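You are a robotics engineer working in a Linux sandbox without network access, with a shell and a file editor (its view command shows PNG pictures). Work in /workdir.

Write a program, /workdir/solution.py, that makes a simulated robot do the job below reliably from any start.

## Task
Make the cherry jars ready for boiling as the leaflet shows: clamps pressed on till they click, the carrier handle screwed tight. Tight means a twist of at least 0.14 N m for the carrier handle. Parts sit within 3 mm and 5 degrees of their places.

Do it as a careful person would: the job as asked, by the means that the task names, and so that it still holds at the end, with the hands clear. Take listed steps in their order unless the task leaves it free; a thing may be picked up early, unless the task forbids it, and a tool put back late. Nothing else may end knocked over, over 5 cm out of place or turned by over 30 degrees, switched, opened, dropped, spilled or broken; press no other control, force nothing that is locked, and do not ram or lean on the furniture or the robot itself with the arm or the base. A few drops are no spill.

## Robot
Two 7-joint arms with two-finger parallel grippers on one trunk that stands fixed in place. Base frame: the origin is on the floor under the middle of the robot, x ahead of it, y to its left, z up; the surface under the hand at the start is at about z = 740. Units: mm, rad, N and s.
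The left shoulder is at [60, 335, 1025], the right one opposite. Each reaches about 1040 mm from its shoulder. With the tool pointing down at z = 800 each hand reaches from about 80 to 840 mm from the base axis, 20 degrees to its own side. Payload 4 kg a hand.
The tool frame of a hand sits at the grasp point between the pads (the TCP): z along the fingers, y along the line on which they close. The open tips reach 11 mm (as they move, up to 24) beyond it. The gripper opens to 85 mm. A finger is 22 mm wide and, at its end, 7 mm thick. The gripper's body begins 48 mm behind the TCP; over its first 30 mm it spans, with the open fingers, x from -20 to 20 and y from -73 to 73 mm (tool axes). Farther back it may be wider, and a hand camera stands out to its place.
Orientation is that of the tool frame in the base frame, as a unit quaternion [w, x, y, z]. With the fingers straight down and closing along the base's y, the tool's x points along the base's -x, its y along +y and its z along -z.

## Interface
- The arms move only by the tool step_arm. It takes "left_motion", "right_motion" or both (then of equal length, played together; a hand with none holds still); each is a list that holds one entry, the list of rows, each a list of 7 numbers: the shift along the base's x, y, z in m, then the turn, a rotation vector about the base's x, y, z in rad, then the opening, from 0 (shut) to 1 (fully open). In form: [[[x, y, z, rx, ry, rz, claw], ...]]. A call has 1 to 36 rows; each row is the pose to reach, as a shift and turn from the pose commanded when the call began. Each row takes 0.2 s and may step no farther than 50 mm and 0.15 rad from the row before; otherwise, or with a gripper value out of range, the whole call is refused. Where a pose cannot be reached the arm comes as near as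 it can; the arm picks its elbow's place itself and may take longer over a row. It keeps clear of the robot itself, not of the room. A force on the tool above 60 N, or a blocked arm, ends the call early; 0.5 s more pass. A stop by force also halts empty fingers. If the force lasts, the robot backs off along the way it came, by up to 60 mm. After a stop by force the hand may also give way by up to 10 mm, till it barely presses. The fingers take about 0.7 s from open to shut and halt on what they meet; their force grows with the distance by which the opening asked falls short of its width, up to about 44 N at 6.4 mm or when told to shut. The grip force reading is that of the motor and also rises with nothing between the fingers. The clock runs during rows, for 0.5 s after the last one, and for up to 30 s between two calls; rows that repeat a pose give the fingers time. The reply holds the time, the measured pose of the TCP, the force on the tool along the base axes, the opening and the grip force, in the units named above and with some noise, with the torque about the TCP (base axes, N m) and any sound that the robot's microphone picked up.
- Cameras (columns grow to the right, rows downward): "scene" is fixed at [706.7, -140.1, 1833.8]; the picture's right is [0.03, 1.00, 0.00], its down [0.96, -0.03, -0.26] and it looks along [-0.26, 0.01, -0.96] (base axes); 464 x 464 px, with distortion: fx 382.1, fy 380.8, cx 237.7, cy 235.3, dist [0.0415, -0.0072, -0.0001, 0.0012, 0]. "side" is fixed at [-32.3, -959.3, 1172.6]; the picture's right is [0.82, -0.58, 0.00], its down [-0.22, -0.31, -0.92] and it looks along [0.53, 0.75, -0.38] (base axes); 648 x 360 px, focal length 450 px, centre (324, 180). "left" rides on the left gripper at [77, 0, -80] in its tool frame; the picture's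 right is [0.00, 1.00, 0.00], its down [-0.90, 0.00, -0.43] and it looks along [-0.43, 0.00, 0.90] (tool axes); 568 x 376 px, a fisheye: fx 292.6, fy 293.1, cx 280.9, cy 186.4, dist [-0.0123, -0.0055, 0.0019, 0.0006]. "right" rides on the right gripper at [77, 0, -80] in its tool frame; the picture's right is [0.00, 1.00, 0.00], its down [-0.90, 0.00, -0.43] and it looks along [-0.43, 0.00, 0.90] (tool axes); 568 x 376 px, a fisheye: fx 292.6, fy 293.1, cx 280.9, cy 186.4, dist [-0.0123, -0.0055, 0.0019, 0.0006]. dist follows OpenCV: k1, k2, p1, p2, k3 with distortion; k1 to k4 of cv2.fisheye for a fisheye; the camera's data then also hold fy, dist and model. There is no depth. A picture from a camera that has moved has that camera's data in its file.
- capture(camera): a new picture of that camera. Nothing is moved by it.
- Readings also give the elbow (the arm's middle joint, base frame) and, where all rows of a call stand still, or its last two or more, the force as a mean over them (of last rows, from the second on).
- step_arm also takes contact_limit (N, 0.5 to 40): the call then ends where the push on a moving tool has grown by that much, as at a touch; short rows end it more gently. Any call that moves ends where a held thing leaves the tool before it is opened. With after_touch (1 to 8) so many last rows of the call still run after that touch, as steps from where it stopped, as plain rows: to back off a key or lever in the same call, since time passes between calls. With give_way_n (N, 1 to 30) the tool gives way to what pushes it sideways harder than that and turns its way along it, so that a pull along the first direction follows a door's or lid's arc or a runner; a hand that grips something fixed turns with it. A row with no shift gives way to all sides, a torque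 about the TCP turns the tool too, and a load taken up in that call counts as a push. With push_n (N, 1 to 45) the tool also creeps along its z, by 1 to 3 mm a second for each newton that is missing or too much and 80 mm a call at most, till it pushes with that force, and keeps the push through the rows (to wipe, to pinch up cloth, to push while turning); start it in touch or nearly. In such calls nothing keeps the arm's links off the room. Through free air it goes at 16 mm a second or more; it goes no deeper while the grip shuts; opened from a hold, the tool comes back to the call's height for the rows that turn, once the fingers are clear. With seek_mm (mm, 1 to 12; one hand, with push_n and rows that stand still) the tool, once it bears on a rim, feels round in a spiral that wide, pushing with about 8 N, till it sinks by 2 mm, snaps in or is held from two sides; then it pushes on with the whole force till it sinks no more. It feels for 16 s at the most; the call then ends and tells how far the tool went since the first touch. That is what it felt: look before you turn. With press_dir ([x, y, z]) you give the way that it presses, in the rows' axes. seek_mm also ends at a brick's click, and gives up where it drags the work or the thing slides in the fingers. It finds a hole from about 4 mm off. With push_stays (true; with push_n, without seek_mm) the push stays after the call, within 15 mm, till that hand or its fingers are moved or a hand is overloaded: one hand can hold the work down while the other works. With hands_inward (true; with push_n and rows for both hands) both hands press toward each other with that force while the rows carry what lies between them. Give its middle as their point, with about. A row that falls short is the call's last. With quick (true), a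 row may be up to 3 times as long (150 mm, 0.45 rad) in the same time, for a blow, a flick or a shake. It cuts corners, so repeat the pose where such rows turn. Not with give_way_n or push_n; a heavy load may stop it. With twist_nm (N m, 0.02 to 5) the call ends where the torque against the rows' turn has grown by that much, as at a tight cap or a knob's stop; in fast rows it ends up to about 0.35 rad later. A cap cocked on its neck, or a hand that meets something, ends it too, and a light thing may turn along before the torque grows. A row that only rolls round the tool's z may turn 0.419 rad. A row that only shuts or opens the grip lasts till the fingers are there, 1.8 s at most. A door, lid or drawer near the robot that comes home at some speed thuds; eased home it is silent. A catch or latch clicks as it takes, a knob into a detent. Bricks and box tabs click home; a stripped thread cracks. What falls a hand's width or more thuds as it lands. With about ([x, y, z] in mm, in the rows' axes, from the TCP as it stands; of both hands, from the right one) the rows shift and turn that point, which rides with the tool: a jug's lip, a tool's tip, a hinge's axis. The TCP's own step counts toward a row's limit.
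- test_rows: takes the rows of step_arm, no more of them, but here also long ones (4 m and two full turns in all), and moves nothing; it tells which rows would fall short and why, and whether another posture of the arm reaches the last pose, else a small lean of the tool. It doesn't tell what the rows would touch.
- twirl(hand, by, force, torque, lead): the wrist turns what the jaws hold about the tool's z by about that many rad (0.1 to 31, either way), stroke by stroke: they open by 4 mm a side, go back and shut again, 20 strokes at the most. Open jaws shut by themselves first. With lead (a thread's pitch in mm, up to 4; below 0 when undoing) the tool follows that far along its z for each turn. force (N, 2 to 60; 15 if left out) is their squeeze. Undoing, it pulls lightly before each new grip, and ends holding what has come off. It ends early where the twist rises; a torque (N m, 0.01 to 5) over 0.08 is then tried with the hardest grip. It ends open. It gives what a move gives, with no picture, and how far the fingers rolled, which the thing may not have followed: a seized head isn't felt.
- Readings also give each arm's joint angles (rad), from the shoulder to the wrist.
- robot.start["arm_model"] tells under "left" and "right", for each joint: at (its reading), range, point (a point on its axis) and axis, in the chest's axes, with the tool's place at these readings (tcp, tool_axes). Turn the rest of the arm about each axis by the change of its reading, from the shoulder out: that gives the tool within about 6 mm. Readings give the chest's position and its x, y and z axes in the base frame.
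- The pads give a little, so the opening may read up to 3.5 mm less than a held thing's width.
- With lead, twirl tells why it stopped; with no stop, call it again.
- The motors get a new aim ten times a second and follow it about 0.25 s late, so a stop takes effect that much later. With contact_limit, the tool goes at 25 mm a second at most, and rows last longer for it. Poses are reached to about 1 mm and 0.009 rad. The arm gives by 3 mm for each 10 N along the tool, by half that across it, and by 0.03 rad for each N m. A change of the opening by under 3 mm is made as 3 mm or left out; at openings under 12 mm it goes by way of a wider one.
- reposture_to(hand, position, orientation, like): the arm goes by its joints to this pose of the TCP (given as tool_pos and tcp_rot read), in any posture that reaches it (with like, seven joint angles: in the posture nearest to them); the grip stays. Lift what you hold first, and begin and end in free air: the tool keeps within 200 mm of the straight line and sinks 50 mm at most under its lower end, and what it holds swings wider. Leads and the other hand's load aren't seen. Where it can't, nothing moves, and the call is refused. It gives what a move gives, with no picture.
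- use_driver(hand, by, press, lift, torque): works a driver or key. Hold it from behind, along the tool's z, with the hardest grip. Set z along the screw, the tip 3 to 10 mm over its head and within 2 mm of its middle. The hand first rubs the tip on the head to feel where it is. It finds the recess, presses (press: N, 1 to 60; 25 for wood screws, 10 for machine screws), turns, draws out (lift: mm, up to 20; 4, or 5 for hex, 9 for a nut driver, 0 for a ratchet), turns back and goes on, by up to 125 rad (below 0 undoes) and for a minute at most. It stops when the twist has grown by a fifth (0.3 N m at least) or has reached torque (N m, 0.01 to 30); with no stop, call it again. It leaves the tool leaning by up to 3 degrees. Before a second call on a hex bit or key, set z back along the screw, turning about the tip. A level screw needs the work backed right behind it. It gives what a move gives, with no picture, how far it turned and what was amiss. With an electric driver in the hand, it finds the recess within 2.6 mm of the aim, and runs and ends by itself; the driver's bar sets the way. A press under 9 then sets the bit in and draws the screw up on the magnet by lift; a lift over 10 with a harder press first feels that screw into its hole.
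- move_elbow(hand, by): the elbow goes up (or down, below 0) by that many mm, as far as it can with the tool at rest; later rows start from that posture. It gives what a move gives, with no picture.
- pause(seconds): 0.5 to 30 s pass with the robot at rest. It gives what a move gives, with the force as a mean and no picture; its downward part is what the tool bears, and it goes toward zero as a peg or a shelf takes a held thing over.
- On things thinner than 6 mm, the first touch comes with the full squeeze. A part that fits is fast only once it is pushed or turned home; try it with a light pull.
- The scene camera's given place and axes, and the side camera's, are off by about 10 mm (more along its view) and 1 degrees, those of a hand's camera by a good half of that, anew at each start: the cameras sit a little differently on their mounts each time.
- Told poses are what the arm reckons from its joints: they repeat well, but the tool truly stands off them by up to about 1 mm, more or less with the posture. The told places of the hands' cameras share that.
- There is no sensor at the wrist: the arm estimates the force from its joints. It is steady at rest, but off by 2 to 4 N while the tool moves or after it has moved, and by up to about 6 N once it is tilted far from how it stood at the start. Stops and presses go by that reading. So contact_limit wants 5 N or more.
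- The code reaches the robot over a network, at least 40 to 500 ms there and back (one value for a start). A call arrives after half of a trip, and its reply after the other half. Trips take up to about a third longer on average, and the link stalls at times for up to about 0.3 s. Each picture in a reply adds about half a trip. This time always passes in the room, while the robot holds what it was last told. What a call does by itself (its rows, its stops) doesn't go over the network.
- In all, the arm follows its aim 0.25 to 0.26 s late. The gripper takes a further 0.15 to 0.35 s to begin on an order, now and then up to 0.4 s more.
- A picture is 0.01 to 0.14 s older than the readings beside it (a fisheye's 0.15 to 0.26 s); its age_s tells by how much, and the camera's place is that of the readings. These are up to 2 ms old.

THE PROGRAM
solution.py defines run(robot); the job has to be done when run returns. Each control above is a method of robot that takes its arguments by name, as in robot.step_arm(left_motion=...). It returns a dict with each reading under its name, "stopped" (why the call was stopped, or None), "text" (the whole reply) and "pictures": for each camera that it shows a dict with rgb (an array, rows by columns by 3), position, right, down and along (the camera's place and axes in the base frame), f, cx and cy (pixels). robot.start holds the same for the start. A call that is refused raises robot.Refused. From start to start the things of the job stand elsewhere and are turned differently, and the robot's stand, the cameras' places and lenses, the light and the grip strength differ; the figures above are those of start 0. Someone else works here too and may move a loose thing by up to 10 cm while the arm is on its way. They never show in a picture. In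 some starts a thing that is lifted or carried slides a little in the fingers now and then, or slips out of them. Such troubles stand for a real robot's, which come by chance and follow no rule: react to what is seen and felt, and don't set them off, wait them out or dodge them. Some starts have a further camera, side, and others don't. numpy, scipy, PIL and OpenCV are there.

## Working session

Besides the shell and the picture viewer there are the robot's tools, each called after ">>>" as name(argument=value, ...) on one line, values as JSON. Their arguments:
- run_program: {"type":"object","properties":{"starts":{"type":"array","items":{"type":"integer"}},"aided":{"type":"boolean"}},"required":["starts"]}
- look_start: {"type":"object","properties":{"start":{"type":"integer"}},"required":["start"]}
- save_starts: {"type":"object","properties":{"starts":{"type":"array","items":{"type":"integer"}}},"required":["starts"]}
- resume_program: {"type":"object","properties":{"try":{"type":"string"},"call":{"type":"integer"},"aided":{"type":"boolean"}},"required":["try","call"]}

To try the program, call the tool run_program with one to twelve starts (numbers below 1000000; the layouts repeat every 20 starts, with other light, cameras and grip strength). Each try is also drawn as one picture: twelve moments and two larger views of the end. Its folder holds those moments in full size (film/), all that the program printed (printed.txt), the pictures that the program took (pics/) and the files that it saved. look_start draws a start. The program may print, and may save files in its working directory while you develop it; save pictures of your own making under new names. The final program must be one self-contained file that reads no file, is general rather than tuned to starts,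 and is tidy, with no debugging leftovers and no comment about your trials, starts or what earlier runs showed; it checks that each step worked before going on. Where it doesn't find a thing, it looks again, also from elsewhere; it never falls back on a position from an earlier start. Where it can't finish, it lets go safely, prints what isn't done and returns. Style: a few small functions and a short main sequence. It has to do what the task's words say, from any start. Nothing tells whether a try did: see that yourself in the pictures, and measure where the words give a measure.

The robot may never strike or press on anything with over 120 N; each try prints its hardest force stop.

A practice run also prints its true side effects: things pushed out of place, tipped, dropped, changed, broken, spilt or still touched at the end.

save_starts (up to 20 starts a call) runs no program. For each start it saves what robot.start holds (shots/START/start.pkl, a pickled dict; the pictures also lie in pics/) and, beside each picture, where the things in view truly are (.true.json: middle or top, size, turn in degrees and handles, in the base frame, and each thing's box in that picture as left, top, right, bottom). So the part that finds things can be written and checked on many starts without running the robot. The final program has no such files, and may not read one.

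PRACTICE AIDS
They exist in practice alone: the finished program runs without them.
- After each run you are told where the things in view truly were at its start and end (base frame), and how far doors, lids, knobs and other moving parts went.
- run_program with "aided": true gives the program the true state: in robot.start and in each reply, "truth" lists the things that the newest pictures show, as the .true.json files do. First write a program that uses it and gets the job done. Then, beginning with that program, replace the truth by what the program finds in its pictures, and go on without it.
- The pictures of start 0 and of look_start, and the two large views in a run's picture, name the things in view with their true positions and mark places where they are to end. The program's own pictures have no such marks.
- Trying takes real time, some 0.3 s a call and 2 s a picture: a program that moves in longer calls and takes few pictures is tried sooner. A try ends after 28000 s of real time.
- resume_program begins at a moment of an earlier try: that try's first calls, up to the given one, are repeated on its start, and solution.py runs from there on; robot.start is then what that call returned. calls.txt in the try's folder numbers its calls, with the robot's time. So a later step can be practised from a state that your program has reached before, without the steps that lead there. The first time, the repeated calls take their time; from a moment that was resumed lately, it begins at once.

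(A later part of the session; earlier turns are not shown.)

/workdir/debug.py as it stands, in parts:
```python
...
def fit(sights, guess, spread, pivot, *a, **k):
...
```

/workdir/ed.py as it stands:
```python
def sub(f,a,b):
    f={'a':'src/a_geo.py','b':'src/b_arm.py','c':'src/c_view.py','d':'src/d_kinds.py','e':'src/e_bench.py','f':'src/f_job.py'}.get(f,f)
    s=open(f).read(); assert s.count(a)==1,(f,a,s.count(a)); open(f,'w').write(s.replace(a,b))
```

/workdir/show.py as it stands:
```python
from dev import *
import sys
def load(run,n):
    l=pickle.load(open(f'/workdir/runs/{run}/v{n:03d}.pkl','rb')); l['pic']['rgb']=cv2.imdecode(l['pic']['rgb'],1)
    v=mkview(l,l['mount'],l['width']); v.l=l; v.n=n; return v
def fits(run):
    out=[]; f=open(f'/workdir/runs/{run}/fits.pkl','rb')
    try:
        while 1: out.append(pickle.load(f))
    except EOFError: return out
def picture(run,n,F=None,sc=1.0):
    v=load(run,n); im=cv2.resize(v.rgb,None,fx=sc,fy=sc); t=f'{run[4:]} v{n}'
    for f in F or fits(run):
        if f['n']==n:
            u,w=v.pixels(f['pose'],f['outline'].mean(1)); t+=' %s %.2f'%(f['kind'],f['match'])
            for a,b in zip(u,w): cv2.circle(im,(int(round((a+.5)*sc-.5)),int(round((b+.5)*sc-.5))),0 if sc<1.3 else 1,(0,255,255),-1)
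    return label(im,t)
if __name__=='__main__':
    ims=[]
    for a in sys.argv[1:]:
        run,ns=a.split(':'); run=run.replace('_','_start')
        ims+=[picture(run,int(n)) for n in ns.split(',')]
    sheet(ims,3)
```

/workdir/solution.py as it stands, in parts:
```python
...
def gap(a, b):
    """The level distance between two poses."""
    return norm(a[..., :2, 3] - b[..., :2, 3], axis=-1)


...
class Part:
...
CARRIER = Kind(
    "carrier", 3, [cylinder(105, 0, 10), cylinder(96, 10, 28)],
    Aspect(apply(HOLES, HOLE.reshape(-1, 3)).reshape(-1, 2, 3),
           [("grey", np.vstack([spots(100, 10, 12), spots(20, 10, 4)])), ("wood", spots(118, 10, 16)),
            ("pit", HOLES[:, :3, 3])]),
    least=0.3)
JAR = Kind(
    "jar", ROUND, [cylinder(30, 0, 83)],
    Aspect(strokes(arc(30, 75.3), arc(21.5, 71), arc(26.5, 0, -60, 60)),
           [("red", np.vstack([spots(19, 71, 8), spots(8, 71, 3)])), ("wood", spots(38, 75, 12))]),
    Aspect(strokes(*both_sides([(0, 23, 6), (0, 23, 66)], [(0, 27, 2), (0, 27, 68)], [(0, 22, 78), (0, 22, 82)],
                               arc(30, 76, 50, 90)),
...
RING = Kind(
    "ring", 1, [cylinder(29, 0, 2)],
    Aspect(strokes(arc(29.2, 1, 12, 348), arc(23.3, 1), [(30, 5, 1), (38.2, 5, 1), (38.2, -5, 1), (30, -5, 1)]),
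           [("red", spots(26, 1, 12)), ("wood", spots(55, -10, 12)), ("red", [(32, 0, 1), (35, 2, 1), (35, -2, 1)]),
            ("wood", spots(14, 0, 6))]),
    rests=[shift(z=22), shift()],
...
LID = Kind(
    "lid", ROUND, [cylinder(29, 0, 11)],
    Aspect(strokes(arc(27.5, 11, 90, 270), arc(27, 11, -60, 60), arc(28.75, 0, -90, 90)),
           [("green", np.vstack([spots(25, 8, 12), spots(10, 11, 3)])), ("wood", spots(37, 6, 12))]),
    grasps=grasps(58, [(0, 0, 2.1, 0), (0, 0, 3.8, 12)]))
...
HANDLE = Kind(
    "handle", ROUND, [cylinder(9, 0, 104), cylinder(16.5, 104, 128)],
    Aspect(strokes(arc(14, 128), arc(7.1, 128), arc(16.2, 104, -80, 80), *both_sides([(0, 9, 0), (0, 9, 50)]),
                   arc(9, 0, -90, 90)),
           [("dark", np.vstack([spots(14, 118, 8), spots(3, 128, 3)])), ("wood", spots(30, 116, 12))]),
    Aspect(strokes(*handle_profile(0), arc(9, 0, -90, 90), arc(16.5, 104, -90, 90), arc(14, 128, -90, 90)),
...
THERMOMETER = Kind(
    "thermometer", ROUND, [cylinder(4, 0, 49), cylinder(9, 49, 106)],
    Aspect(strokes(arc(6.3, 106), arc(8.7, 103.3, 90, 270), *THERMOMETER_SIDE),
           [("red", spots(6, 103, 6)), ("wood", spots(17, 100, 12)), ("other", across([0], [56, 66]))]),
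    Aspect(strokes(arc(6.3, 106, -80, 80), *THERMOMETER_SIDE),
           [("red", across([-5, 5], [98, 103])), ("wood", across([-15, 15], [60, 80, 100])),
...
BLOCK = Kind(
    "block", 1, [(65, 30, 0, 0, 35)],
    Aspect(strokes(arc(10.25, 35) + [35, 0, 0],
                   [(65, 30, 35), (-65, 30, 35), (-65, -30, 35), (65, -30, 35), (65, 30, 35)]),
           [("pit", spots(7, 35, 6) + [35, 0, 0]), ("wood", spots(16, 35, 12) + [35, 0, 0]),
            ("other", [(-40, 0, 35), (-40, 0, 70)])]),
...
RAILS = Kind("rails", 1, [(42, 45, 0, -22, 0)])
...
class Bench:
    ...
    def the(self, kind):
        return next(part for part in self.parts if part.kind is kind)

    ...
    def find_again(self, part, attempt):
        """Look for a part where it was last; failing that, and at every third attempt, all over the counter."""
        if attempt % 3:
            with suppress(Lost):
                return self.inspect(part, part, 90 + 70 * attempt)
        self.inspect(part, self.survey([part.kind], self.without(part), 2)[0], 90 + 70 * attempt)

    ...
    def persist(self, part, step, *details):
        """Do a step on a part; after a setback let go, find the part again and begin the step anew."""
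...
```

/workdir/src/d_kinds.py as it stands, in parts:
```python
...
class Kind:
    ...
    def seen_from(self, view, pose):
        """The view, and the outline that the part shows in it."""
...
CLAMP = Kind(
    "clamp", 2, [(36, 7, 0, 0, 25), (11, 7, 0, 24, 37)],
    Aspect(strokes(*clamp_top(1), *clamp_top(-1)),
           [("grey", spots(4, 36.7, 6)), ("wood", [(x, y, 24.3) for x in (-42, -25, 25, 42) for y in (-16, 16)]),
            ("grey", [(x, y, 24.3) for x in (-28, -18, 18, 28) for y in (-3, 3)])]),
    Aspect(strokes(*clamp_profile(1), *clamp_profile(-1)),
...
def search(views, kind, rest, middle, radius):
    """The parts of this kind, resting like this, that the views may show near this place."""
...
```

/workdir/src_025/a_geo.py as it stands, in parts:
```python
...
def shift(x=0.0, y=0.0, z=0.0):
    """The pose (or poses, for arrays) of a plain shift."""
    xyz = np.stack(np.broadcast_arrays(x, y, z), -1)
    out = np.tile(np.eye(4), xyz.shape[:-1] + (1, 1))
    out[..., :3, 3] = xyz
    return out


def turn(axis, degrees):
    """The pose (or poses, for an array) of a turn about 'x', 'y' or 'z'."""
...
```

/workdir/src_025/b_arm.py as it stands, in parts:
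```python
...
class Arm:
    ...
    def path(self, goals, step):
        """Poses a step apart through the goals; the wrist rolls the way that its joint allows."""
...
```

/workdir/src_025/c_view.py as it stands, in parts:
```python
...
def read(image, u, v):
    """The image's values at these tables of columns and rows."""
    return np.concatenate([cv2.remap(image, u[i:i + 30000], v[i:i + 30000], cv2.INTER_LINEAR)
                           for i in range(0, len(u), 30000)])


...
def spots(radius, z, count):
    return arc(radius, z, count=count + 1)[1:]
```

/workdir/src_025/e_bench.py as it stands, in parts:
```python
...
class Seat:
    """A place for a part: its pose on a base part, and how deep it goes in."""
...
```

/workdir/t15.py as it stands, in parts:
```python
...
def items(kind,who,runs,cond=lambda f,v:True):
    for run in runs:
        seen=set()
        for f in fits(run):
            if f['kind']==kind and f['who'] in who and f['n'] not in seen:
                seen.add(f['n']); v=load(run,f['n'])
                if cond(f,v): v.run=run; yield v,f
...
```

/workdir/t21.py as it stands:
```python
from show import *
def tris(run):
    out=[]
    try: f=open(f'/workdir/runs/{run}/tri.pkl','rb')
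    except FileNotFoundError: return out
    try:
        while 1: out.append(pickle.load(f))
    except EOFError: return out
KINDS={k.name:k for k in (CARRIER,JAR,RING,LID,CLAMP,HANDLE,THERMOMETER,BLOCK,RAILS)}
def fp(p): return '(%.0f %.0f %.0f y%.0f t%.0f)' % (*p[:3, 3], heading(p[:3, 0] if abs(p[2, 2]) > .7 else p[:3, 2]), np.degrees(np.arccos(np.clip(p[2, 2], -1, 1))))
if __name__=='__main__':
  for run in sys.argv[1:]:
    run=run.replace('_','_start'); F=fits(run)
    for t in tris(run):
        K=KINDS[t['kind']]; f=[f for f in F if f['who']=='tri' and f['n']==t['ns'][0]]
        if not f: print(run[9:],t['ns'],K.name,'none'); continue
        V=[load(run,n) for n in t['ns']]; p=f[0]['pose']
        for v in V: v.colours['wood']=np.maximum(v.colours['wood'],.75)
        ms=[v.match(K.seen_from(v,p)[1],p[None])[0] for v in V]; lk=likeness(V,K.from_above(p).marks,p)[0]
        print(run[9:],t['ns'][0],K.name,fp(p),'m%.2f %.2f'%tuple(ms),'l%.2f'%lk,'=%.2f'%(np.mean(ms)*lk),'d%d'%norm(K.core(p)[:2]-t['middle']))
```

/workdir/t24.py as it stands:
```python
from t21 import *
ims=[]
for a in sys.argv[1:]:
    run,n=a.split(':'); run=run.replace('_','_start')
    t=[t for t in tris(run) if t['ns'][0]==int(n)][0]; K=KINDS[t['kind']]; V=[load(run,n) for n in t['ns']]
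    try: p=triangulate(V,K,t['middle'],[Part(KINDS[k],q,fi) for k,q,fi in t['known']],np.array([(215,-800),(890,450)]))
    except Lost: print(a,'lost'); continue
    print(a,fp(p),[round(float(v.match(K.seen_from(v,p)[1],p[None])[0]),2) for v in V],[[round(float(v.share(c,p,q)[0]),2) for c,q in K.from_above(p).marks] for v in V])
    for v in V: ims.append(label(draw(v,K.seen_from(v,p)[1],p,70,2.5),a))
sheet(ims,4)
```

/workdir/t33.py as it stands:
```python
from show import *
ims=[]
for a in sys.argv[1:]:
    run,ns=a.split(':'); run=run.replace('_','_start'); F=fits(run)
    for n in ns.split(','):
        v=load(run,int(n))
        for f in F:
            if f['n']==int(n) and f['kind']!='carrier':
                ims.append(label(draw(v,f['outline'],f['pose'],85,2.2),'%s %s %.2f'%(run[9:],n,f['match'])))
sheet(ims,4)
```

View /workdir/v/a.png

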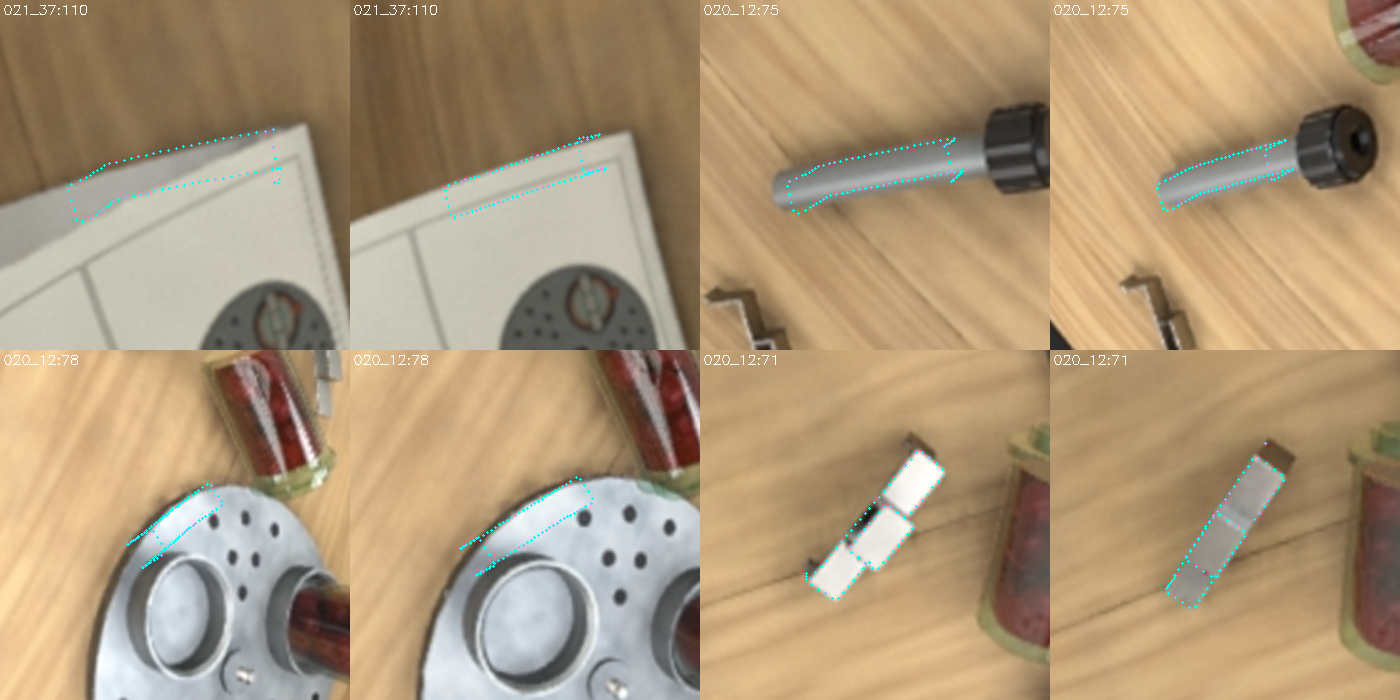

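```bash
cd /workdir; python - <<'EOF'
from ed import sub
sub('d','''                 ("grey", [(x, y, z) for x, z in ((-33.5, 2), (-20, 24), (20, 24), (33.5, 2)) for y in (-3, 3)])]))
''','''                 ("grey", [(x, y, z) for x, z in ((-33.5, 2), (-20, 24), (20, 24), (33.5, 2)) for y in (-3, 3)]),
                 *(("counter", spots(3, 20, 4) + [x, y, 0]) for x, y in ((-56, 0), (56, 0), (0, 24), (0, -24)))]))
''')
sub('c','''    return {"wood": wood, "other": 1 - wood,''','''    return {"wood": wood, "counter": wood, "other": 1 - wood,''')
EOF
OMP_NUM_THREADS=1 python t24.py 021_37:110 020_12:75 020_12:78 025_75:86 025_75:96 025_75:98 025_75:108 025_75:121 025_75:125 025_75:135 025_75:139 025_75:149 025_75:161;  OMP_NUM_THREADS=1 python t33.py 025_68:16,17,19,24 025_72:112,119
```

```text
021_37:110 (612 -18 747 y-146 t90) [0.43, 0.36] [[1.0, 1.0, 1.0], [1.0, 1.0, 1.0]]
020_12:75 (478 -198 740 y148 t0) [0.47, 0.46] [[1.0, 0.97, 1.0], [1.0, 0.97, 1.0]]
020_12:78 (583 -321 747 y48 t37) [0.43, 0.41] [[1.0, 0.88, 1.0], [1.0, 0.88, 1.0]]
025_75:86 (372 143 777 y116 t180) [0.56, 0.63] [[1.0, 1.0, 0.99, 1.0, 1.0, 1.0, 1.0], [1.0, 1.0, 0.97, 1.0, 1.0, 1.0, 1.0]]
025_75:96 (371 144 777 y117 t180) [0.65, 0.55] [[1.0, 1.0, 1.0, 1.0, 1.0, 1.0, 1.0], [1.0, 1.0, 0.99, 1.0, 1.0, 1.0, 1.0]]
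025_75:98 (371 146 777 y117 t180) [0.46, 0.54] [[1.0, 0.94, 1.0, 1.0, 1.0, 1.0, 1.0], [1.0, 1.0, 1.0, 1.0, 1.0, 1.0, 1.0]]
025_75:108 (370 145 777 y116 t180) [0.47, 0.58] [[1.0, 0.97, 1.0, 1.0, 1.0, 1.0, 1.0], [1.0, 1.0, 0.98, 1.0, 1.0, 1.0, 1.0]]
025_75:121 (370 143 777 y116 t180) [0.53, 0.62] [[1.0, 1.0, 0.99, 1.0, 1.0, 1.0, 1.0], [1.0, 1.0, 1.0, 1.0, 1.0, 1.0, 1.0]]
025_75:125 (369 142 777 y116 t180) [0.52, 0.41] [[1.0, 1.0, 1.0, 1.0, 1.0, 1.0, 1.0], [1.0, 1.0, 1.0, 1.0, 1.0, 1.0, 1.0]]
025_75:135 (369 142 777 y117 t180) [0.49, 0.49] [[1.0, 1.0, 0.97, 1.0, 1.0, 1.0, 1.0], [1.0, 1.0, 1.0, 1.0, 1.0, 1.0, 1.0]]
025_75:139 (370 143 777 y115 t180) [0.58, 0.52] [[1.0, 1.0, 1.0, 1.0, 1.0, 1.0, 1.0], [1.0, 1.0, 1.0, 1.0, 1.0, 1.0, 1.0]]
025_75:149 (369 143 777 y115 t180) [0.55, 0.51] [[1.0, 1.0, 0.99, 1.0, 1.0, 1.0, 1.0], [1.0, 1.0, 0.99, 1.0, 1.0, 1.0, 1.0]]
025_75:161 (370 146 777 y116 t180) [0.45, 0.51] [[1.0, 0.97, 0.99, 1.0, 1.0, 1.0, 1.0], [1.0, 1.0, 0.95, 1.0, 1.0, 1.0, 1.0]]
```

View /workdir/v/a.png

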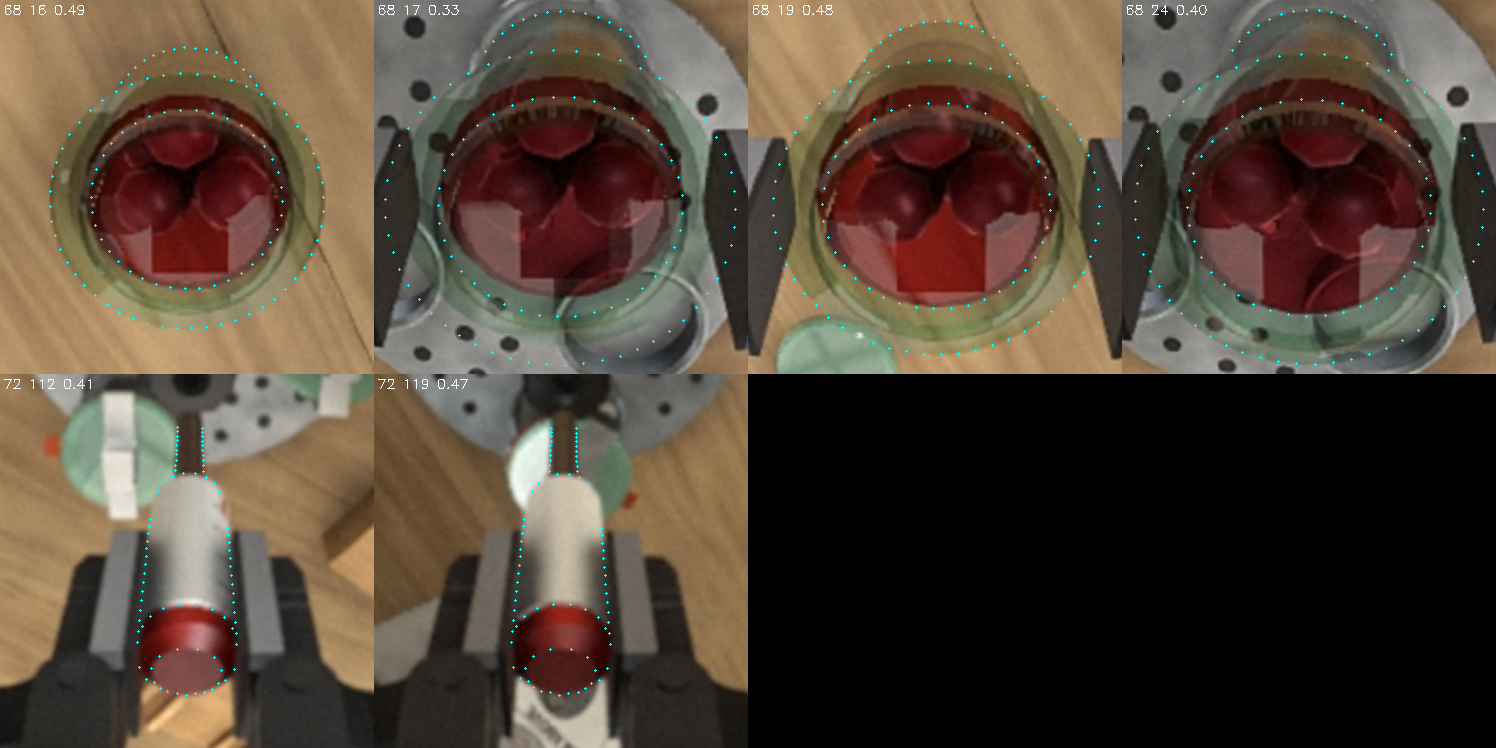

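```bash
cd /workdir; cat > t38.py <<'EOF'
from t21 import *
from multiprocessing import Pool
import os
jobs=[]
for r in sorted(glob.glob('runs/02[345]*')):
    run=os.path.basename(r)
    for f in fits(run):
        if f['who']=='carry': jobs.append((run,f))
def go(j):
    run,f=j; K=KINDS[f['kind']]; v=load(run,f['n']); g=f['guess']; out=[]
    sway=K.sway if K is not CLAMP else 2
    for d in (0,7):
        q=shift(z=-d)@g
        p,m=fit([K.seen_from(v,q)],q,[2,.7,3,.7,sway,.7],v.tool,doubt=.015)
        out.append((m,(p[:3,3]-g[:3,3])))
    return run,f['n'],K.name,out
R=Pool(2).map(go,jobs); pickle.dump(R,open('/tmp/t38.pkl','wb')); print(len(R))
for run,n,k,((m0,d0),(m1,d1)) in R:
    if (m1>m0*0.97 and norm(d0-d1)>1.5) or norm(d0)>3.5: print(run,n,k,'%.2f'%m0,d0.round(1),'%.2f'%m1,d1.round(1))
EOF
time OMP_NUM_THREADS=1 python t38.py; for f in runs/02[345]*/dbg.txt; do grep -A12 "carry thermometer" $f | awk -v f=$f '/look carrier/&&!s{s=1; sub(/.*m0/,"m0"); printf "%s %s ", f, $0} /!/{n++} END{print n}'; done
```

```text
667
023_start41 17 jar 0.27 [ 0.4  0.1 -0.9] 0.26 [-0.3 -0.6 -3.5]
023_start41 76 clamp 0.38 [-0.6 -1.2  0.5] 0.37 [ 0.4  1.2 -1.7]
023_start41 79 clamp 0.34 [-0.   1.1 -0.1] 0.34 [-0.4 -0.3 -6.2]
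023_start41 105 handle 0.40 [-0.4  2.4  2.8] 0.31 [-1.2  2.4 -4.5]
023_start42 17 jar 0.22 [-0.3  0.9 -0.6] 0.23 [ 0.6  1.6 -1.7]
023_start42 22 jar 0.26 [-0.2  0.7 -0.4] 0.28 [-0.2  2.  -3.8]
023_start42 76 clamp 0.44 [-1.5  2.  -2. ] 0.44 [-2.   2.4 -3.9]
023_start43 17 jar 0.31 [1.6 0.7 2.3] 0.31 [-1.1  0.  -7.2]
023_start43 60 lid 0.52 [-0.2 -1.  -5.5] 0.52 [-0.3 -1.2 -5.8]
023_start43 65 clamp 0.42 [-0.2 -1.2 -1.6] 0.41 [-0.4 -1.9 -4.4]
023_start43 68 clamp 0.24 [-0.4  0.1 -0.3] 0.25 [-1.9  3.3 -4. ]
023_start43 84 clamp 0.36 [ 0.1 -0.2  1.1] 0.37 [ 1.9 -1.4 -1.3]
023_start44 92 handle 0.68 [ 0.  -0.5 -1.1] 0.69 [-0.  -2.8 -4.4]
023_start45 71 clamp 0.27 [-0.1  0.2  0.3] 0.26 [ 1.  -0.7 -1.1]
023_start46 85 clamp 0.40 [-0.1 -0.2  0.3] 0.39 [-0.5  1.2 -1.8]
023_start46 96 handle 0.38 [-0.2 -0.5  0.1] 0.40 [ 1.4  2.5 -5.3]
023_start57 87 clamp 0.35 [-0.3 -0.2  0. ] 0.34 [-0.9  1.4 -1.9]
023_start60 22 jar 0.25 [ 0.3 -0.  -2.6] 0.25 [-0.7  0.  -5.6]
024_start47 27 jar 0.36 [-1.  -2.5 -1.2] 0.39 [-1.  -2.4 -6.7]
024_start47 83 clamp 0.33 [-0.6  0.2 -1.6] 0.34 [ 0.1  0.4 -5. ]
024_start47 91 clamp 0.19 [ 0.3  0.1 -1.8] 0.19 [ 1.7  0.8 -3.3]
024_start47 116 handle 0.22 [ 0.   1.7 -2.8] 0.25 [-1.  -0.1 -8.7]
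024_start48 34 jar 0.33 [-2.5  1.2 -3.7] 0.22 [-0.2 -0.1 -0.7]
024_start48 97 clamp 0.40 [-0.8 -0.1 -1.5] 0.41 [-1.8 -0.2 -2.7]
024_start48 108 clamp 0.30 [-0.1 -0.7 -0.9] 0.32 [-0.1 -3.2 -4.1]
024_start48 159 thermometer 0.32 [1.2 0.2 1. ] 0.34 [ 0.8 -0.  -1. ]
024_start49 48 ring 0.67 [-0.4  0.5 -3.5] 0.67 [-0.4  0.5 -3.4]
024_start49 71 clamp 0.40 [ 0.2 -0.2 -0. ] 0.40 [-1.2 -0.2 -1.7]
024_start49 82 clamp 0.40 [0.6 0.2 0.4] 0.40 [-0.7  0.3 -1.2]
024_start49 93 clamp 0.30 [ 0.  -0.  -1.5] 0.30 [ 0.1 -1.1 -3. ]
024_start50 97 handle 0.63 [-0.1 -0.4 -0.9] 0.61 [ 1.2 -2.5 -4.5]
024_start51 22 jar 0.28 [ 0.4 -0.6 -0.2] 0.28 [ 0.6 -1.5 -2.2]
024_start51 27 jar 0.34 [ 3.3  0.3 -0.2] 0.33 [ 0.9  1.3 -7.6]
024_start51 72 clamp 0.36 [-1.1  0.7 -1. ] 0.37 [-2.3  1.4 -2.6]
024_start51 86 clamp 0.36 [ 0.5  0.4 -2.1] 0.36 [ 0.4 -0.4 -4.4]
024_start51 89 clamp 0.36 [ 0.4  0.3 -0.9] 0.36 [ 0.4  1.  -2.2]
024_start51 96 clamp 0.34 [-0.3  0.6  0.1] 0.34 [-2.9 -0.7 -2.9]
024_start52 25 jar 0.35 [-1.3 -2.4 -2.2] 0.38 [-1.5 -0.8 -5.8]
024_start52 33 jar 0.22 [ 0.2 -0.2  0.4] 0.22 [ 0.6  0.9 -3.1]
024_start53 27 jar 0.34 [ 0.6 -2.3 -0.5] 0.36 [ 0.8  0.7 -7. ]
024_start53 77 clamp 0.37 [-0.7  0.5 -0. ] 0.36 [-1.8  1.  -1.9]
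024_start54 75 clamp 0.52 [ 0.1  0.3 -4.5] 0.52 [ 0.1 -0.1 -4.3]
024_start54 83 clamp 0.43 [-1.6 -2.8 -5. ] 0.51 [-1.1 -2.4 -9.6]
024_start54 94 clamp 0.33 [0.1 0.2 0.7] 0.34 [-1.4 -0.7 -5.1]
024_start55 27 jar 0.30 [-1.2 -1.7  0.9] 0.31 [-1.  3. -6.]
024_start55 75 clamp 0.42 [ 0.4 -0.6  0.6] 0.41 [-0.2  0.6 -1.4]
024_start55 99 handle 0.51 [ 0.1 -0.1 -4.7] 0.53 [ 0.3 -0.2 -5.2]
024_start56 27 jar 0.42 [-0.6  0.4  0.4] 0.41 [ 0.2 -2.8 -6.7]
024_start56 68 clamp 0.38 [ 0.  -0.  -0.7] 0.38 [-1.5 -0.2 -2.5]
024_start59 17 jar 0.31 [-0.1 -0.2  0.1] 0.30 [-1.   0.4 -3.3]
025_start61 79 clamp 0.37 [-0.5 -0.4  0.5] 0.37 [-0.8 -0.4 -2.3]
025_start63 95 clamp 0.37 [ 1.1 -1.   0. ] 0.37 [ 2.1 -1.6 -1.4]
025_start66 17 jar 0.23 [0.4 0.2 0.1] 0.23 [ 0.6  1.4 -3.2]
025_start66 96 handle 0.32 [-0.3  0.6 -1.2] 0.36 [ 0.7  2.9 -4.2]
025_start66 99 handle 0.64 [ 0.4 -0.8 -1.1] 0.63 [ 0.6 -3.6 -4.6]
025_start68 17 jar 0.33 [ 2.4 -0.1  0.7] 0.38 [ 1.4  0.1 -8.1]
025_start68 19 jar 0.48 [ 0.1  1.2 -7.7] 0.49 [ 0.1  1.  -8.1]
025_start68 78 clamp 0.39 [ 0.2  0.  -0.8] 0.40 [-0.3  0.1 -2.2]
025_start68 83 clamp 0.41 [ 0.1 -0.  -0. ] 0.42 [-1.3 -0.1 -1.8]
025_start68 86 clamp 0.53 [-0.6 -5.4 -5.3] 0.54 [-0.6 -5.8 -5.1]
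025_start68 94 clamp 0.38 [-0.4 -0.8 -1. ] 0.38 [-0.4 -1.8 -2.4]
025_start68 113 thermometer 0.33 [ 1.1 -0.2  1. ] 0.36 [ 1.   0.3 -0.6]
025_start69 94 clamp 0.36 [-0.7  0.1 -0.3] 0.36 [-2.2  0.8 -2.1]
025_start69 116 handle 0.41 [-0.3 -0.1  0.5] 0.40 [ 0.1  0.6 -0.9]
025_start70 42 jar 0.35 [ 0.7  0.8 -1.1] 0.41 [-0.1 -0.  -8.5]
025_start70 115 handle 0.32 [-0.3  1.6  3.2] 0.16 [-0.2  0.6 -7.3]
025_start71 22 jar 0.29 [ 0.1 -0.1 -6.1] 0.32 [-0.7 -0.6 -9.1]
025_start71 27 jar 0.37 [ 0.4  4.3 -1.4] 0.37 [ 0.   3.3 -5.3]
025_start71 94 clamp 0.25 [-0.2  0.7 -0.6] 0.26 [-0.7  1.9 -2.5]
025_start72 30 jar 0.35 [ 0.7 -0.2 -0. ] 0.38 [-0.1  1.2 -7.3]
025_start72 76 clamp 0.38 [-0.1  0.3 -1.4] 0.37 [-0.3 -0.8 -5. ]
025_start72 79 clamp 0.28 [-0.3 -0.1  0.4] 0.28 [-0.7  2.5 -2.1]
025_start73 35 jar 0.31 [-0.2 -2.3 -0.1] 0.32 [ 0.2  2.9 -6.3]
025_start73 73 clamp 0.42 [-0.2  0.8 -0.6] 0.42 [-1.   2.  -2.6]
025_start73 84 clamp 0.41 [ 0.   0.3 -0.8] 0.41 [-1.5  0.9 -3.1]
025_start73 90 clamp 0.41 [-0.5  1.  -4.7] 0.41 [-0.8  1.4 -6. ]
025_start73 98 clamp 0.37 [ 0.1 -0.  -4.3] 0.38 [-0.4  0.8 -5.8]
025_start73 103 handle 0.66 [-0.  -1.   0.3] 0.65 [ 0.6 -3.1 -3. ]
025_start75 24 jar 0.27 [ 0.1  0.4 -1. ] 0.29 [-0.9 -0.7 -4.2]
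025_start75 29 jar 0.35 [ 1.7  3.4 -2.2] 0.35 [ 1.5  2.4 -5.6]
025_start75 57 lid 0.47 [-0.6  1.2  1.7] 0.45 [ 0.3 -0.6 -3.9]
025_start75 70 clamp 0.29 [0.2 0.9 0.5] 0.29 [-1.3  3.7 -3.4]
025_start78 30 jar 0.23 [ 0.3 -0.7  1. ] 0.24 [ 1.  -2.5 -3.3]
runs/023_start41/dbg.txt m0.74 d [0.3 0.5 0. ] [0.  0.  0.1] 1
runs/023_start42/dbg.txt m0.68 d [-0.6  1.1  0. ] [ 0.   0.  -0.4] 1
runs/023_start43/dbg.txt m0.73 d [-0.   0.3  0. ] [ 0.   0.  -0.1] 1
runs/023_start44/dbg.txt m0.68 d [-0.1 -0.1  0. ] [0.  0.  0.1] 1
runs/023_start45/dbg.txt m0.70 d [0.2 0.3 0. ] [0. 0. 0.] 1
runs/023_start46/dbg.txt m0.68 d [-0.2 -0.1  0. ] [0. 0. 0.] 1
runs/023_start57/dbg.txt m0.75 d [ 0.6 -0.1  0. ] [0. 0. 0.] 1
runs/023_start60/dbg.txt m0.72 d [ 0.1 -0.4  0. ] [0. 0. 0.] 1
runs/024_start47/dbg.txt m0.73 d [0.3 0.3 0. ] [ 0.   0.  -0.2] 1
runs/024_start48/dbg.txt m0.67 d [-0.2  0.4  0. ] [ 0.   0.  -0.1] 1

runs/024_start50/dbg.txt m0.75 d [0.3 0.4 0. ] [0.  0.  0.1] 1
runs/024_start51/dbg.txt m0.72 d [-0.   0.2  0. ] [0. 0. 0.] 1
runs/024_start52/dbg.txt m0.76 d [ 0.2 -0.4 -0. ] [ 0.   0.  -0.1] 1
runs/024_start53/dbg.txt m0.69 d [0.1 0.5 0. ] [ 0.   0.  -0.1] 1
runs/024_start54/dbg.txt m0.75 d [ 0.4 -0.2  0. ] [0.  0.  0.1] 1
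runs/024_start55/dbg.txt m0.77 d [ 0.4 -0.2  0. ] [0.  0.  0.1] 1
runs/024_start56/dbg.txt m0.74 d [ 0.1  0.3 -0. ] [0. 0. 0.] 1
runs/024_start58/dbg.txt m0.67 d [-0.3 -0.1  0. ] [ 0.   0.  -0.1] 1
runs/024_start59/dbg.txt m0.69 d [ 0.2  0.2 -0. ] [0.  0.  0.1] 1
runs/025_start61/dbg.txt m0.75 d [-0.2  0.2 -0. ] [ 0.   0.  -0.3] 1
runs/025_start63/dbg.txt m0.67 d [ 0. -0.  0.] [0.  0.  0.1] 1
runs/025_start66/dbg.txt m0.71 d [-0.2  0.4 -0. ] [ 0.   0.  -0.1] 1
runs/025_start67/dbg.txt m0.76 d [-0.4 -0.2  0. ] [0.  0.  0.1] 1
runs/025_start68/dbg.txt m0.59 d [ 0.3 -0.2 -0. ] [ 0.  0. -0.] 1
runs/025_start69/dbg.txt m0.71 d [-0.1  0.2 -0. ] [0.  0.  0.1] 1
runs/025_start70/dbg.txt m0.68 d [-0.4 -0.6  0. ] [0.  0.  0.1] 1
runs/025_start71/dbg.txt m0.71 d [-0.3  0.6  0. ] [0. 0. 0.] 1
runs/025_start72/dbg.txt m0.66 d [-0.8 -2.3  0. ] [ 0.   0.  -0.1] 13
runs/025_start73/dbg.txt m0.68 d [-0.4 -0.7  0. ] [0. 0. 0.] 1

runs/025_start78/dbg.txt m0.71 d [ 0.3 -0.1  0. ] [ 0.   0.  -0.1] 1
real	1m12.704s
user	2m10.102s
sys	0m7.102s
```

```bash
cd /workdir; cat > t39.py <<'EOF'
from t21 import *
import re,os,collections
R=collections.defaultdict(list)
for r in sorted(glob.glob('runs/02[345]*')):
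    run=os.path.basename(r); L=open(r+'/dbg.txt').read().splitlines(); F={f['n']:f for f in fits(run) if f['who']=='carry'}
    for i,l in enumerate(L):
        m=re.search(r'v(\d+) carry (\w+)',l)
        if not m or 'set_down' not in L[i-1]: continue
        sz=float(re.search(r'seat\(\S+ \S+ (\S+)',L[i-1])[1]); f=F[int(m[1])]; v=pickle.load(open(f'{r}/v{int(m[1]):03d}.pkl','rb'))
        hang=v['pose'][2,3]-f['pose'][2,3]; slid=f['guess'][2,3]-f['pose'][2,3]
        for k in L[i+1:i+4]:
            t=re.search(r'! \w+ \(\S+ \S+ (\S+) .*touch',k)
            if t: R[m[2],'look carrier' in L[i+1]].append((round(float(t[1])-hang-sz,1),round(slid,1),run[:3]+'_'+run[9:],m[1])); break
            if '->' in k: R[m[2],'look carrier' in L[i+1]].append((-99,round(slid,1),run[:3]+'_'+run[9:],m[1])); break
for k,a in R.items():
    a.sort(); b=[x for x in a if x[0]>-99]; print(k,len(a),'no touch',len(a)-len(b),np.percentile([x[0] for x in b],[0,10,50,90,100]).round(1),[(float(x[0]),float(x[1]),*x[2:]) for x in b[-6:]])
EOF
OMP_NUM_THREADS=1 python t39.py
```

```text
('jar', True) 97 no touch 0 [-2.9 -0.5  0.6  1.4 10.5] [(1.8, -1.3, '024_54', '23'), (2.3, 2.5, '024_55', '22'), (6.1, -0.4, '024_56', '27'), (7.6, -2.3, '023_43', '17'), (8.6, 1.1, '025_70', '42'), (10.5, -0.7, '025_68', '17')]
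('jar', False) 7 no touch 0 [-1.4 -1.   1.   1.7  1.8] [(-0.7, 1.2, '023_41', '22'), (0.3, 2.9, '025_72', '35'), (1.0, -0.1, '024_52', '30'), (1.2, -1.1, '024_49', '27'), (1.7, -1.3, '025_69', '39'), (1.8, 7.7, '025_68', '19')]
('ring', True) 96 no touch 27 [-1.7  0.5  1.5  5.9  8. ] [(6.6, -1.3, '025_61', '42'), (7.7, -1.9, '023_57', '39'), (7.8, -2.8, '023_41', '42'), (7.9, -2.3, '024_53', '45'), (7.9, -1.6, '024_53', '39'), (8.0, -2.4, '023_60', '39')]
('lid', True) 96 no touch 26 [0.4 0.6 1.1 1.7 7.6] [(2.2, -1.6, '024_48', '71'), (2.3, -1.7, '025_75', '57'), (2.5, -2.0, '025_68', '57'), (3.0, 1.8, '024_58', '60'), (4.0, 0.9, '023_57', '50'), (7.6, -0.6, '023_57', '55')]
('clamp', False) 147 no touch 7 [-1.3 -0.4  1.2  3.2  6.9] [(4.0, -0.7, '024_54', '94'), (4.6, -1.5, '025_61', '68'), (5.3, -0.7, '024_47', '94'), (5.5, -1.0, '024_49', '85'), (6.2, -0.3, '024_48', '89'), (6.9, 5.0, '024_54', '83')]
('clamp', True) 97 no touch 0 [-1.8 -0.7 -0.1  1.2  4.7] [(1.7, -1.6, '024_56', '74'), (2.1, -1.7, '025_66', '69'), (2.6, 0.1, '024_58', '90'), (3.2, 0.1, '024_58', '84'), (4.5, 1.3, '024_55', '83'), (4.7, 0.8, '025_70', '91')]
('handle', False) 48 no touch 3 [-1.2 -0.5  0.9  2.7  7.1] [(2.6, -0.4, '024_52', '98'), (2.8, -1.5, '024_53', '101'), (3.1, -2.4, '023_45', '98'), (3.2, -1.7, '025_61', '101'), (4.4, -2.8, '023_41', '105'), (7.1, -0.6, '024_55', '96')]
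('handle', True) 30 no touch 0 [4.1 4.4 5.  5.6 5.9] [(5.4, -0.5, '024_53', '104'), (5.4, -0.4, '024_54', '108'), (5.6, -0.8, '023_60', '111'), (5.7, -1.1, '024_52', '101'), (5.9, -0.7, '025_70', '119'), (5.9, -0.6, '025_78', '100')]
('thermometer', True) 31 no touch 0 [-0.2  0.1  0.5  1.2 43.7] [(0.9, -0.4, '024_59', '100'), (1.0, -1.0, '024_48', '159'), (1.2, -0.8, '025_70', '124'), (1.3, -1.0, '023_60', '116'), (1.8, -1.0, '025_68', '113'), (43.7, -0.4, '025_72', '112')]
('lid', False) 16 no touch 0 [-0.8 -0.4  0.3  1.1  1.3] [(0.6, -0.2, '025_70', '80'), (0.8, -0.5, '023_42', '55'), (0.8, -0.2, '024_50', '60'), (0.9, -0.1, '025_68', '67'), (1.3, -1.2, '024_49', '63'), (1.3, -0.4, '025_69', '75')]
('ring', False) 1 no touch 0 [1.3 1.3 1.3 1.3 1.3] [(1.3, -0.5, '024_48', '63')]
('thermometer', False) 1 no touch 0 [0.1 0.1 0.1 0.1 0.1] [(0.1, -0.6, '025_72', '114')]
```

```bash
cd /workdir; python - <<'EOF'
from ed import sub
sub('f','turn("z", -angle), 18)','turn("z", -angle), 25)')
sub('f','shift(), 14 + part.kind.slack))','shift(), 20 + part.kind.slack))')
sub('f','Seat(carrier, shift(z=14), 14)','Seat(carrier, shift(z=14), 17)')
EOF
cat x_drop.py; cat build.sh; grep -n " 57[5-9]\.\| 58[0-2]\." runs/025_start75/calls.txt | cut -c1-150; python t29.py 025 | tail -15; grep -h unw runs/025*/dbg.txt | grep unwound | sort | uniq -c | sort -rn | awk '{print $4,$5,$6,$7,$8,$9,$10,$11}' | shuf -n 15
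```

```text
_rng = np.random.default_rng(int(_tm.time() * 1000) % 100000)
_plan = {k: int(_rng.integers(n)) for k, n in ((JAR, 3), (RING, 3), (LID, 3), (CLAMP, 6), (HANDLE, 1), (THERMOMETER, 1))}
_X = dict(rows=None)
_grip = Bench.grip
def _g(self, arm, part, *a):
    _grip(self, arm, part, *a); _plan[part.kind] -= 1
    _X['rows'] = int(_rng.integers(2, 13)) if _plan[part.kind] == -1 else None
Bench.grip = _g
_play = Arm.play
def _p(self, poses, **o):
    if self.load and _X['rows'] is not None and not o:
        k = _X['rows']
        if k >= len(poses): _X['rows'] -= len(poses)
        else:
            _X['rows'] = None; poses = (list(poses) + 3 * [poses[-1]])[:k + 3]
            rows = [[*motion(self.aim, pose) * ROW_UNITS, 0 if i < k else min(self.width + 14, 85) / 85] for i, pose in enumerate(poses)]
            self.call(self.robot.step_arm, **{self.side + "_motion": [np.array(rows).tolist()]})
            _say('DROP', self.load.part.kind.name, _f(poses[k] @ inv(self.load.grasp))); self.stopped = 'left the tool'
            raise Setback('forced drop')
    return _play(self, poses, **o)
Arm.play = _p
_survey = Bench.survey
def _s(self, wanted, known, rests):
    if rests > 1: raise Setback('no survey in this test')
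    return _survey(self, wanted, known, rests)
Bench.survey = _s
def _persist(self, part, step, *details):
    for attempt in range(4):
        try:
            if attempt:
                self.let_go(); self.find_again(part, 90 + 70 * attempt)
            return step(*details)
        except Setback as setback: pass
    _say('GAVE UP', part.kind.name); print('gave up', part.kind.name); part.fitted = True; part.lost = True
    with suppress(Setback): self.let_go()
Bench.persist = _persist
def do_job(bench):
    bench.take_stock()
    carrier, jars = bench.the(CARRIER), []
    bench.persist(carrier, bench.calibrate)
    carrier.pose = handiest_turn(bench.right, carrier)
    for kind, seat in assembly(carrier, jars):
        if hasattr(seat.base, 'lost') or kind is THERMOMETER and hasattr(bench.the(HANDLE), 'lost'): continue
        part = min((p for p in bench.parts if p.kind is kind and not p.fitted), key=lambda p: gap(p.pose, seat.pose))
        bench.persist(part, bench.install, part, seat)
        if kind is JAR: jars.append(part)
        if hasattr(part, 'lost') and kind in (RING, LID): seat.base.lost = True
#!/bin/bash
cd /workdir; cat src/[a-f]_*.py > solution.py; [ "$1" = final ] || cat debug.py >> solution.py; python -m py_compile solution.py && wc -l solution.py
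375:375 576.3 s step_arm
376:376 577.8 s step_arm
377:377 579.0 s step_arm
378:378 581.4 s step_arm
379:379 582.9 s step_arm
025_start61 142 0:y437/a130/l422 534:y369/a2/l306 536:y369/a2/l306 531:y365/a2/l303
025_start63 139 85:y366/a57/l456 639:y362/a28/l255 107:y361/a27/l256 521:y361/a27/l256
025_start66 113 0:y370/a75/l447 451:y366/a124/l567 33:y357/a23/l274 532:y356/a24/l296
025_start67 165 0:y380/a102/l470 84:y366/a57/l456 528:y362/a28/l255 526:y361/a28/l325
025_start68 86 47:y362/a28/l255 533:y361/a34/l307 534:y361/a34/l303 574:y360/a26/l256
025_start69 214 780:y401/a64/l540 843:y384/a131/l584 844:y384/a131/l584 778:y384/a51/l377
025_start70 132 95:y366/a57/l456 697:y361/a27/l256 598:y360/a27/l256 794:y359/a25/l256
025_start71 149 615:y361/a28/l255 690:y361/a28/l255 34:y360/a27/l256 496:y360/a27/l256
025_start72 99 77:y366/a55/l457 630:y362/a29/l255 35:y361/a28/l255 237:y361/a28/l255
025_start73 143 0:y368/a81/l455 80:y363/a55/l457 36:y361/a27/l256 482:y359/a26/l256
025_start75 308 524:y362/a28/l255 409:y361/a28/l255 613:y361/a28/l255 1096:y361/a28/l255
025_start78 81 480:y407/a78/l509 477:y404/a69/l356 0:y403/a95/l464 481:y391/a59/l506
[-55. 11. -16. 119. 4. 51. 127.] 
[-19. 9. -22. 133. 6. 39. 83.] 
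[-20. 10. -22. 133. 6. 39. 83.] 
[-22. 10. -25. 133. 7. 38. 82.] 
[-20. 10. -23. 133. 6. 39. 84.] 
[-22. 10. -25. 133. 7. 39. 82.] 
[-20. 10. -22. 133. 6. 39. 83.] 
[-22. 10. -24. 133. 6. 39. 83.] 
[-19. 9. -21. 133. 6. 38. 84.] 
[-21. 10. -24. 133. 6. 39. 83.] 
[-18. 9. -20. 133. 6. 38. 83.] 
[-22. 10. -24. 133. 6. 38. 83.] 
[-20. 9. -22. 133. 6. 39. 84.] 
[-21. 10. -24. 133. 6. 38. 83.] 
[-21. 9. -23. 133. 6. 38. 83.] 
```

```bash
cd /workdir; cat > mkres.py <<'EOF'
from t21 import *
t=tris('025_start75')[0]
M={}
for n in range(1,86):
    l=pickle.load(open(f'runs/025_start75/v{n:03d}.pkl','rb')); M[l['side']]=l['mount']
s='''
def do_job(bench):
    K={k.name:k for k in (CARRIER,JAR,RING,LID,CLAMP,HANDLE,THERMOMETER,BLOCK,RAILS)}
    bench.parts=[Part(K[k],np.array(p),f) for k,p,f in %r]
    for arm in bench.arms: arm.mount,arm.aligned=np.array(%r[arm.side]),True
    bench.area=np.array([(250,-800),(890,450)])
    part=Part(CLAMP,shift(379.3,237.4,740)@turn("z",-32)@shift(y=-24)@CLAMP.rests[0]); bench.parts.append(part)
    carrier=bench.the(CARRIER); jars=[p for p in bench.parts if p.kind is JAR]
    seat=Seat(min(jars,key=lambda j:gap(j.pose,shift(463.7,-277.3))),shift(z=68),22)
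    bench.find_again(part,1)
    bench.persist(part,bench.install,part,seat)
''' % ([(k,p.tolist(),f) for k,p,f in t['known']],{k:v.tolist() for k,v in M.items()})
open('solution.py','a').write(s)
EOF
./build.sh; python mkres.py; python -m py_compile solution.py
```

```text
1265 solution.py
```

>>> resume_program(try="025_start75", call=377)

```text
start 75: the program ran to its end; ended at 838 s after 175 calls; force stops 0; side effects: none; picture: runs/026_start75/film.png
truly, at the start (base frame, mm): jar carrier middle [526.0, -287.0, 754.0], turned 81.0 degrees; cherry jar middle [418.0, 95.0, 781.0], turned -144.0 degrees; rubber ring middle [337.0, -495.0, 763.0], turned -75.0 degrees; glass lid middle [623.0, 116.0, 745.0], turned -5.0 degrees; cherry jar middle [548.0, -100.0, 781.0], turned -47.0 degrees; rubber ring middle [361.0, -582.0, 763.0], turned -75.0 degrees; glass lid middle [626.0, 1.0, 745.0], turned -17.0 degrees; cherry jar middle [472.0, 227.0, 781.0], turned 145.0 degrees; rubber ring middle [385.0, -668.0, 763.0], turned -75.0 degrees; glass lid middle [340.0, -115.0, 745.0], turned -168.0 degrees; thermometer middle [609.0, -611.0, 798.0], turned -86.0 degrees; spring clamp middle [363.0, -205.0, 747.0], turned 99.0 degrees; spring clamp middle [446.0, -116.0, 747.0], turned 165.0 degrees; spring clamp middle [371.0, 223.0, 747.0], turned -32.0 degrees; carrier handle middle [297.0, -336.0, 754.0], turned -135.0 degrees; leaflet middle [844.0, 46.0, 873.0], turned -89.0 degrees
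truly, at the end (base frame, mm): jar carrier middle [526.0, -287.0, 754.0], turned 81.0 degrees; cherry jar middle [568.0, -238.0, 791.0], turned 4.0 degrees; rubber ring middle [551.0, -352.0, 827.0], turned 21.0 degrees; glass lid middle [465.0, -278.0, 834.0], turned 87.0 degrees; cherry jar middle [550.0, -347.0, 791.0], turned 63.0 degrees; rubber ring middle [565.0, -234.0, 827.0], turned -159.0 degrees; glass lid middle [568.0, -238.0, 834.0], turned -172.0 degrees; cherry jar middle [464.0, -278.0, 791.0], turned -75.0 degrees; rubber ring middle [462.0, -272.0, 827.0], turned -159.0 degrees; glass lid middle [550.0, -347.0, 834.0], turned -132.0 degrees; thermometer middle [609.0, -611.0, 798.0], turned -86.0 degrees; spring clamp middle [568.0, -238.0, 835.0], turned 21.0 degrees; spring clamp middle [550.0, -347.0, 835.0], turned 20.0 degrees; spring clamp middle [464.0, -278.0, 835.0], turned -160.0 degrees; carrier handle middle [297.0, -336.0, 754.0], turned -135.0 degrees; ring board middle [366.0, -580.0, 751.0], turned -75.0 degrees
Setback: the clamp did not get to its place.
The jars are ready for boiling.
```

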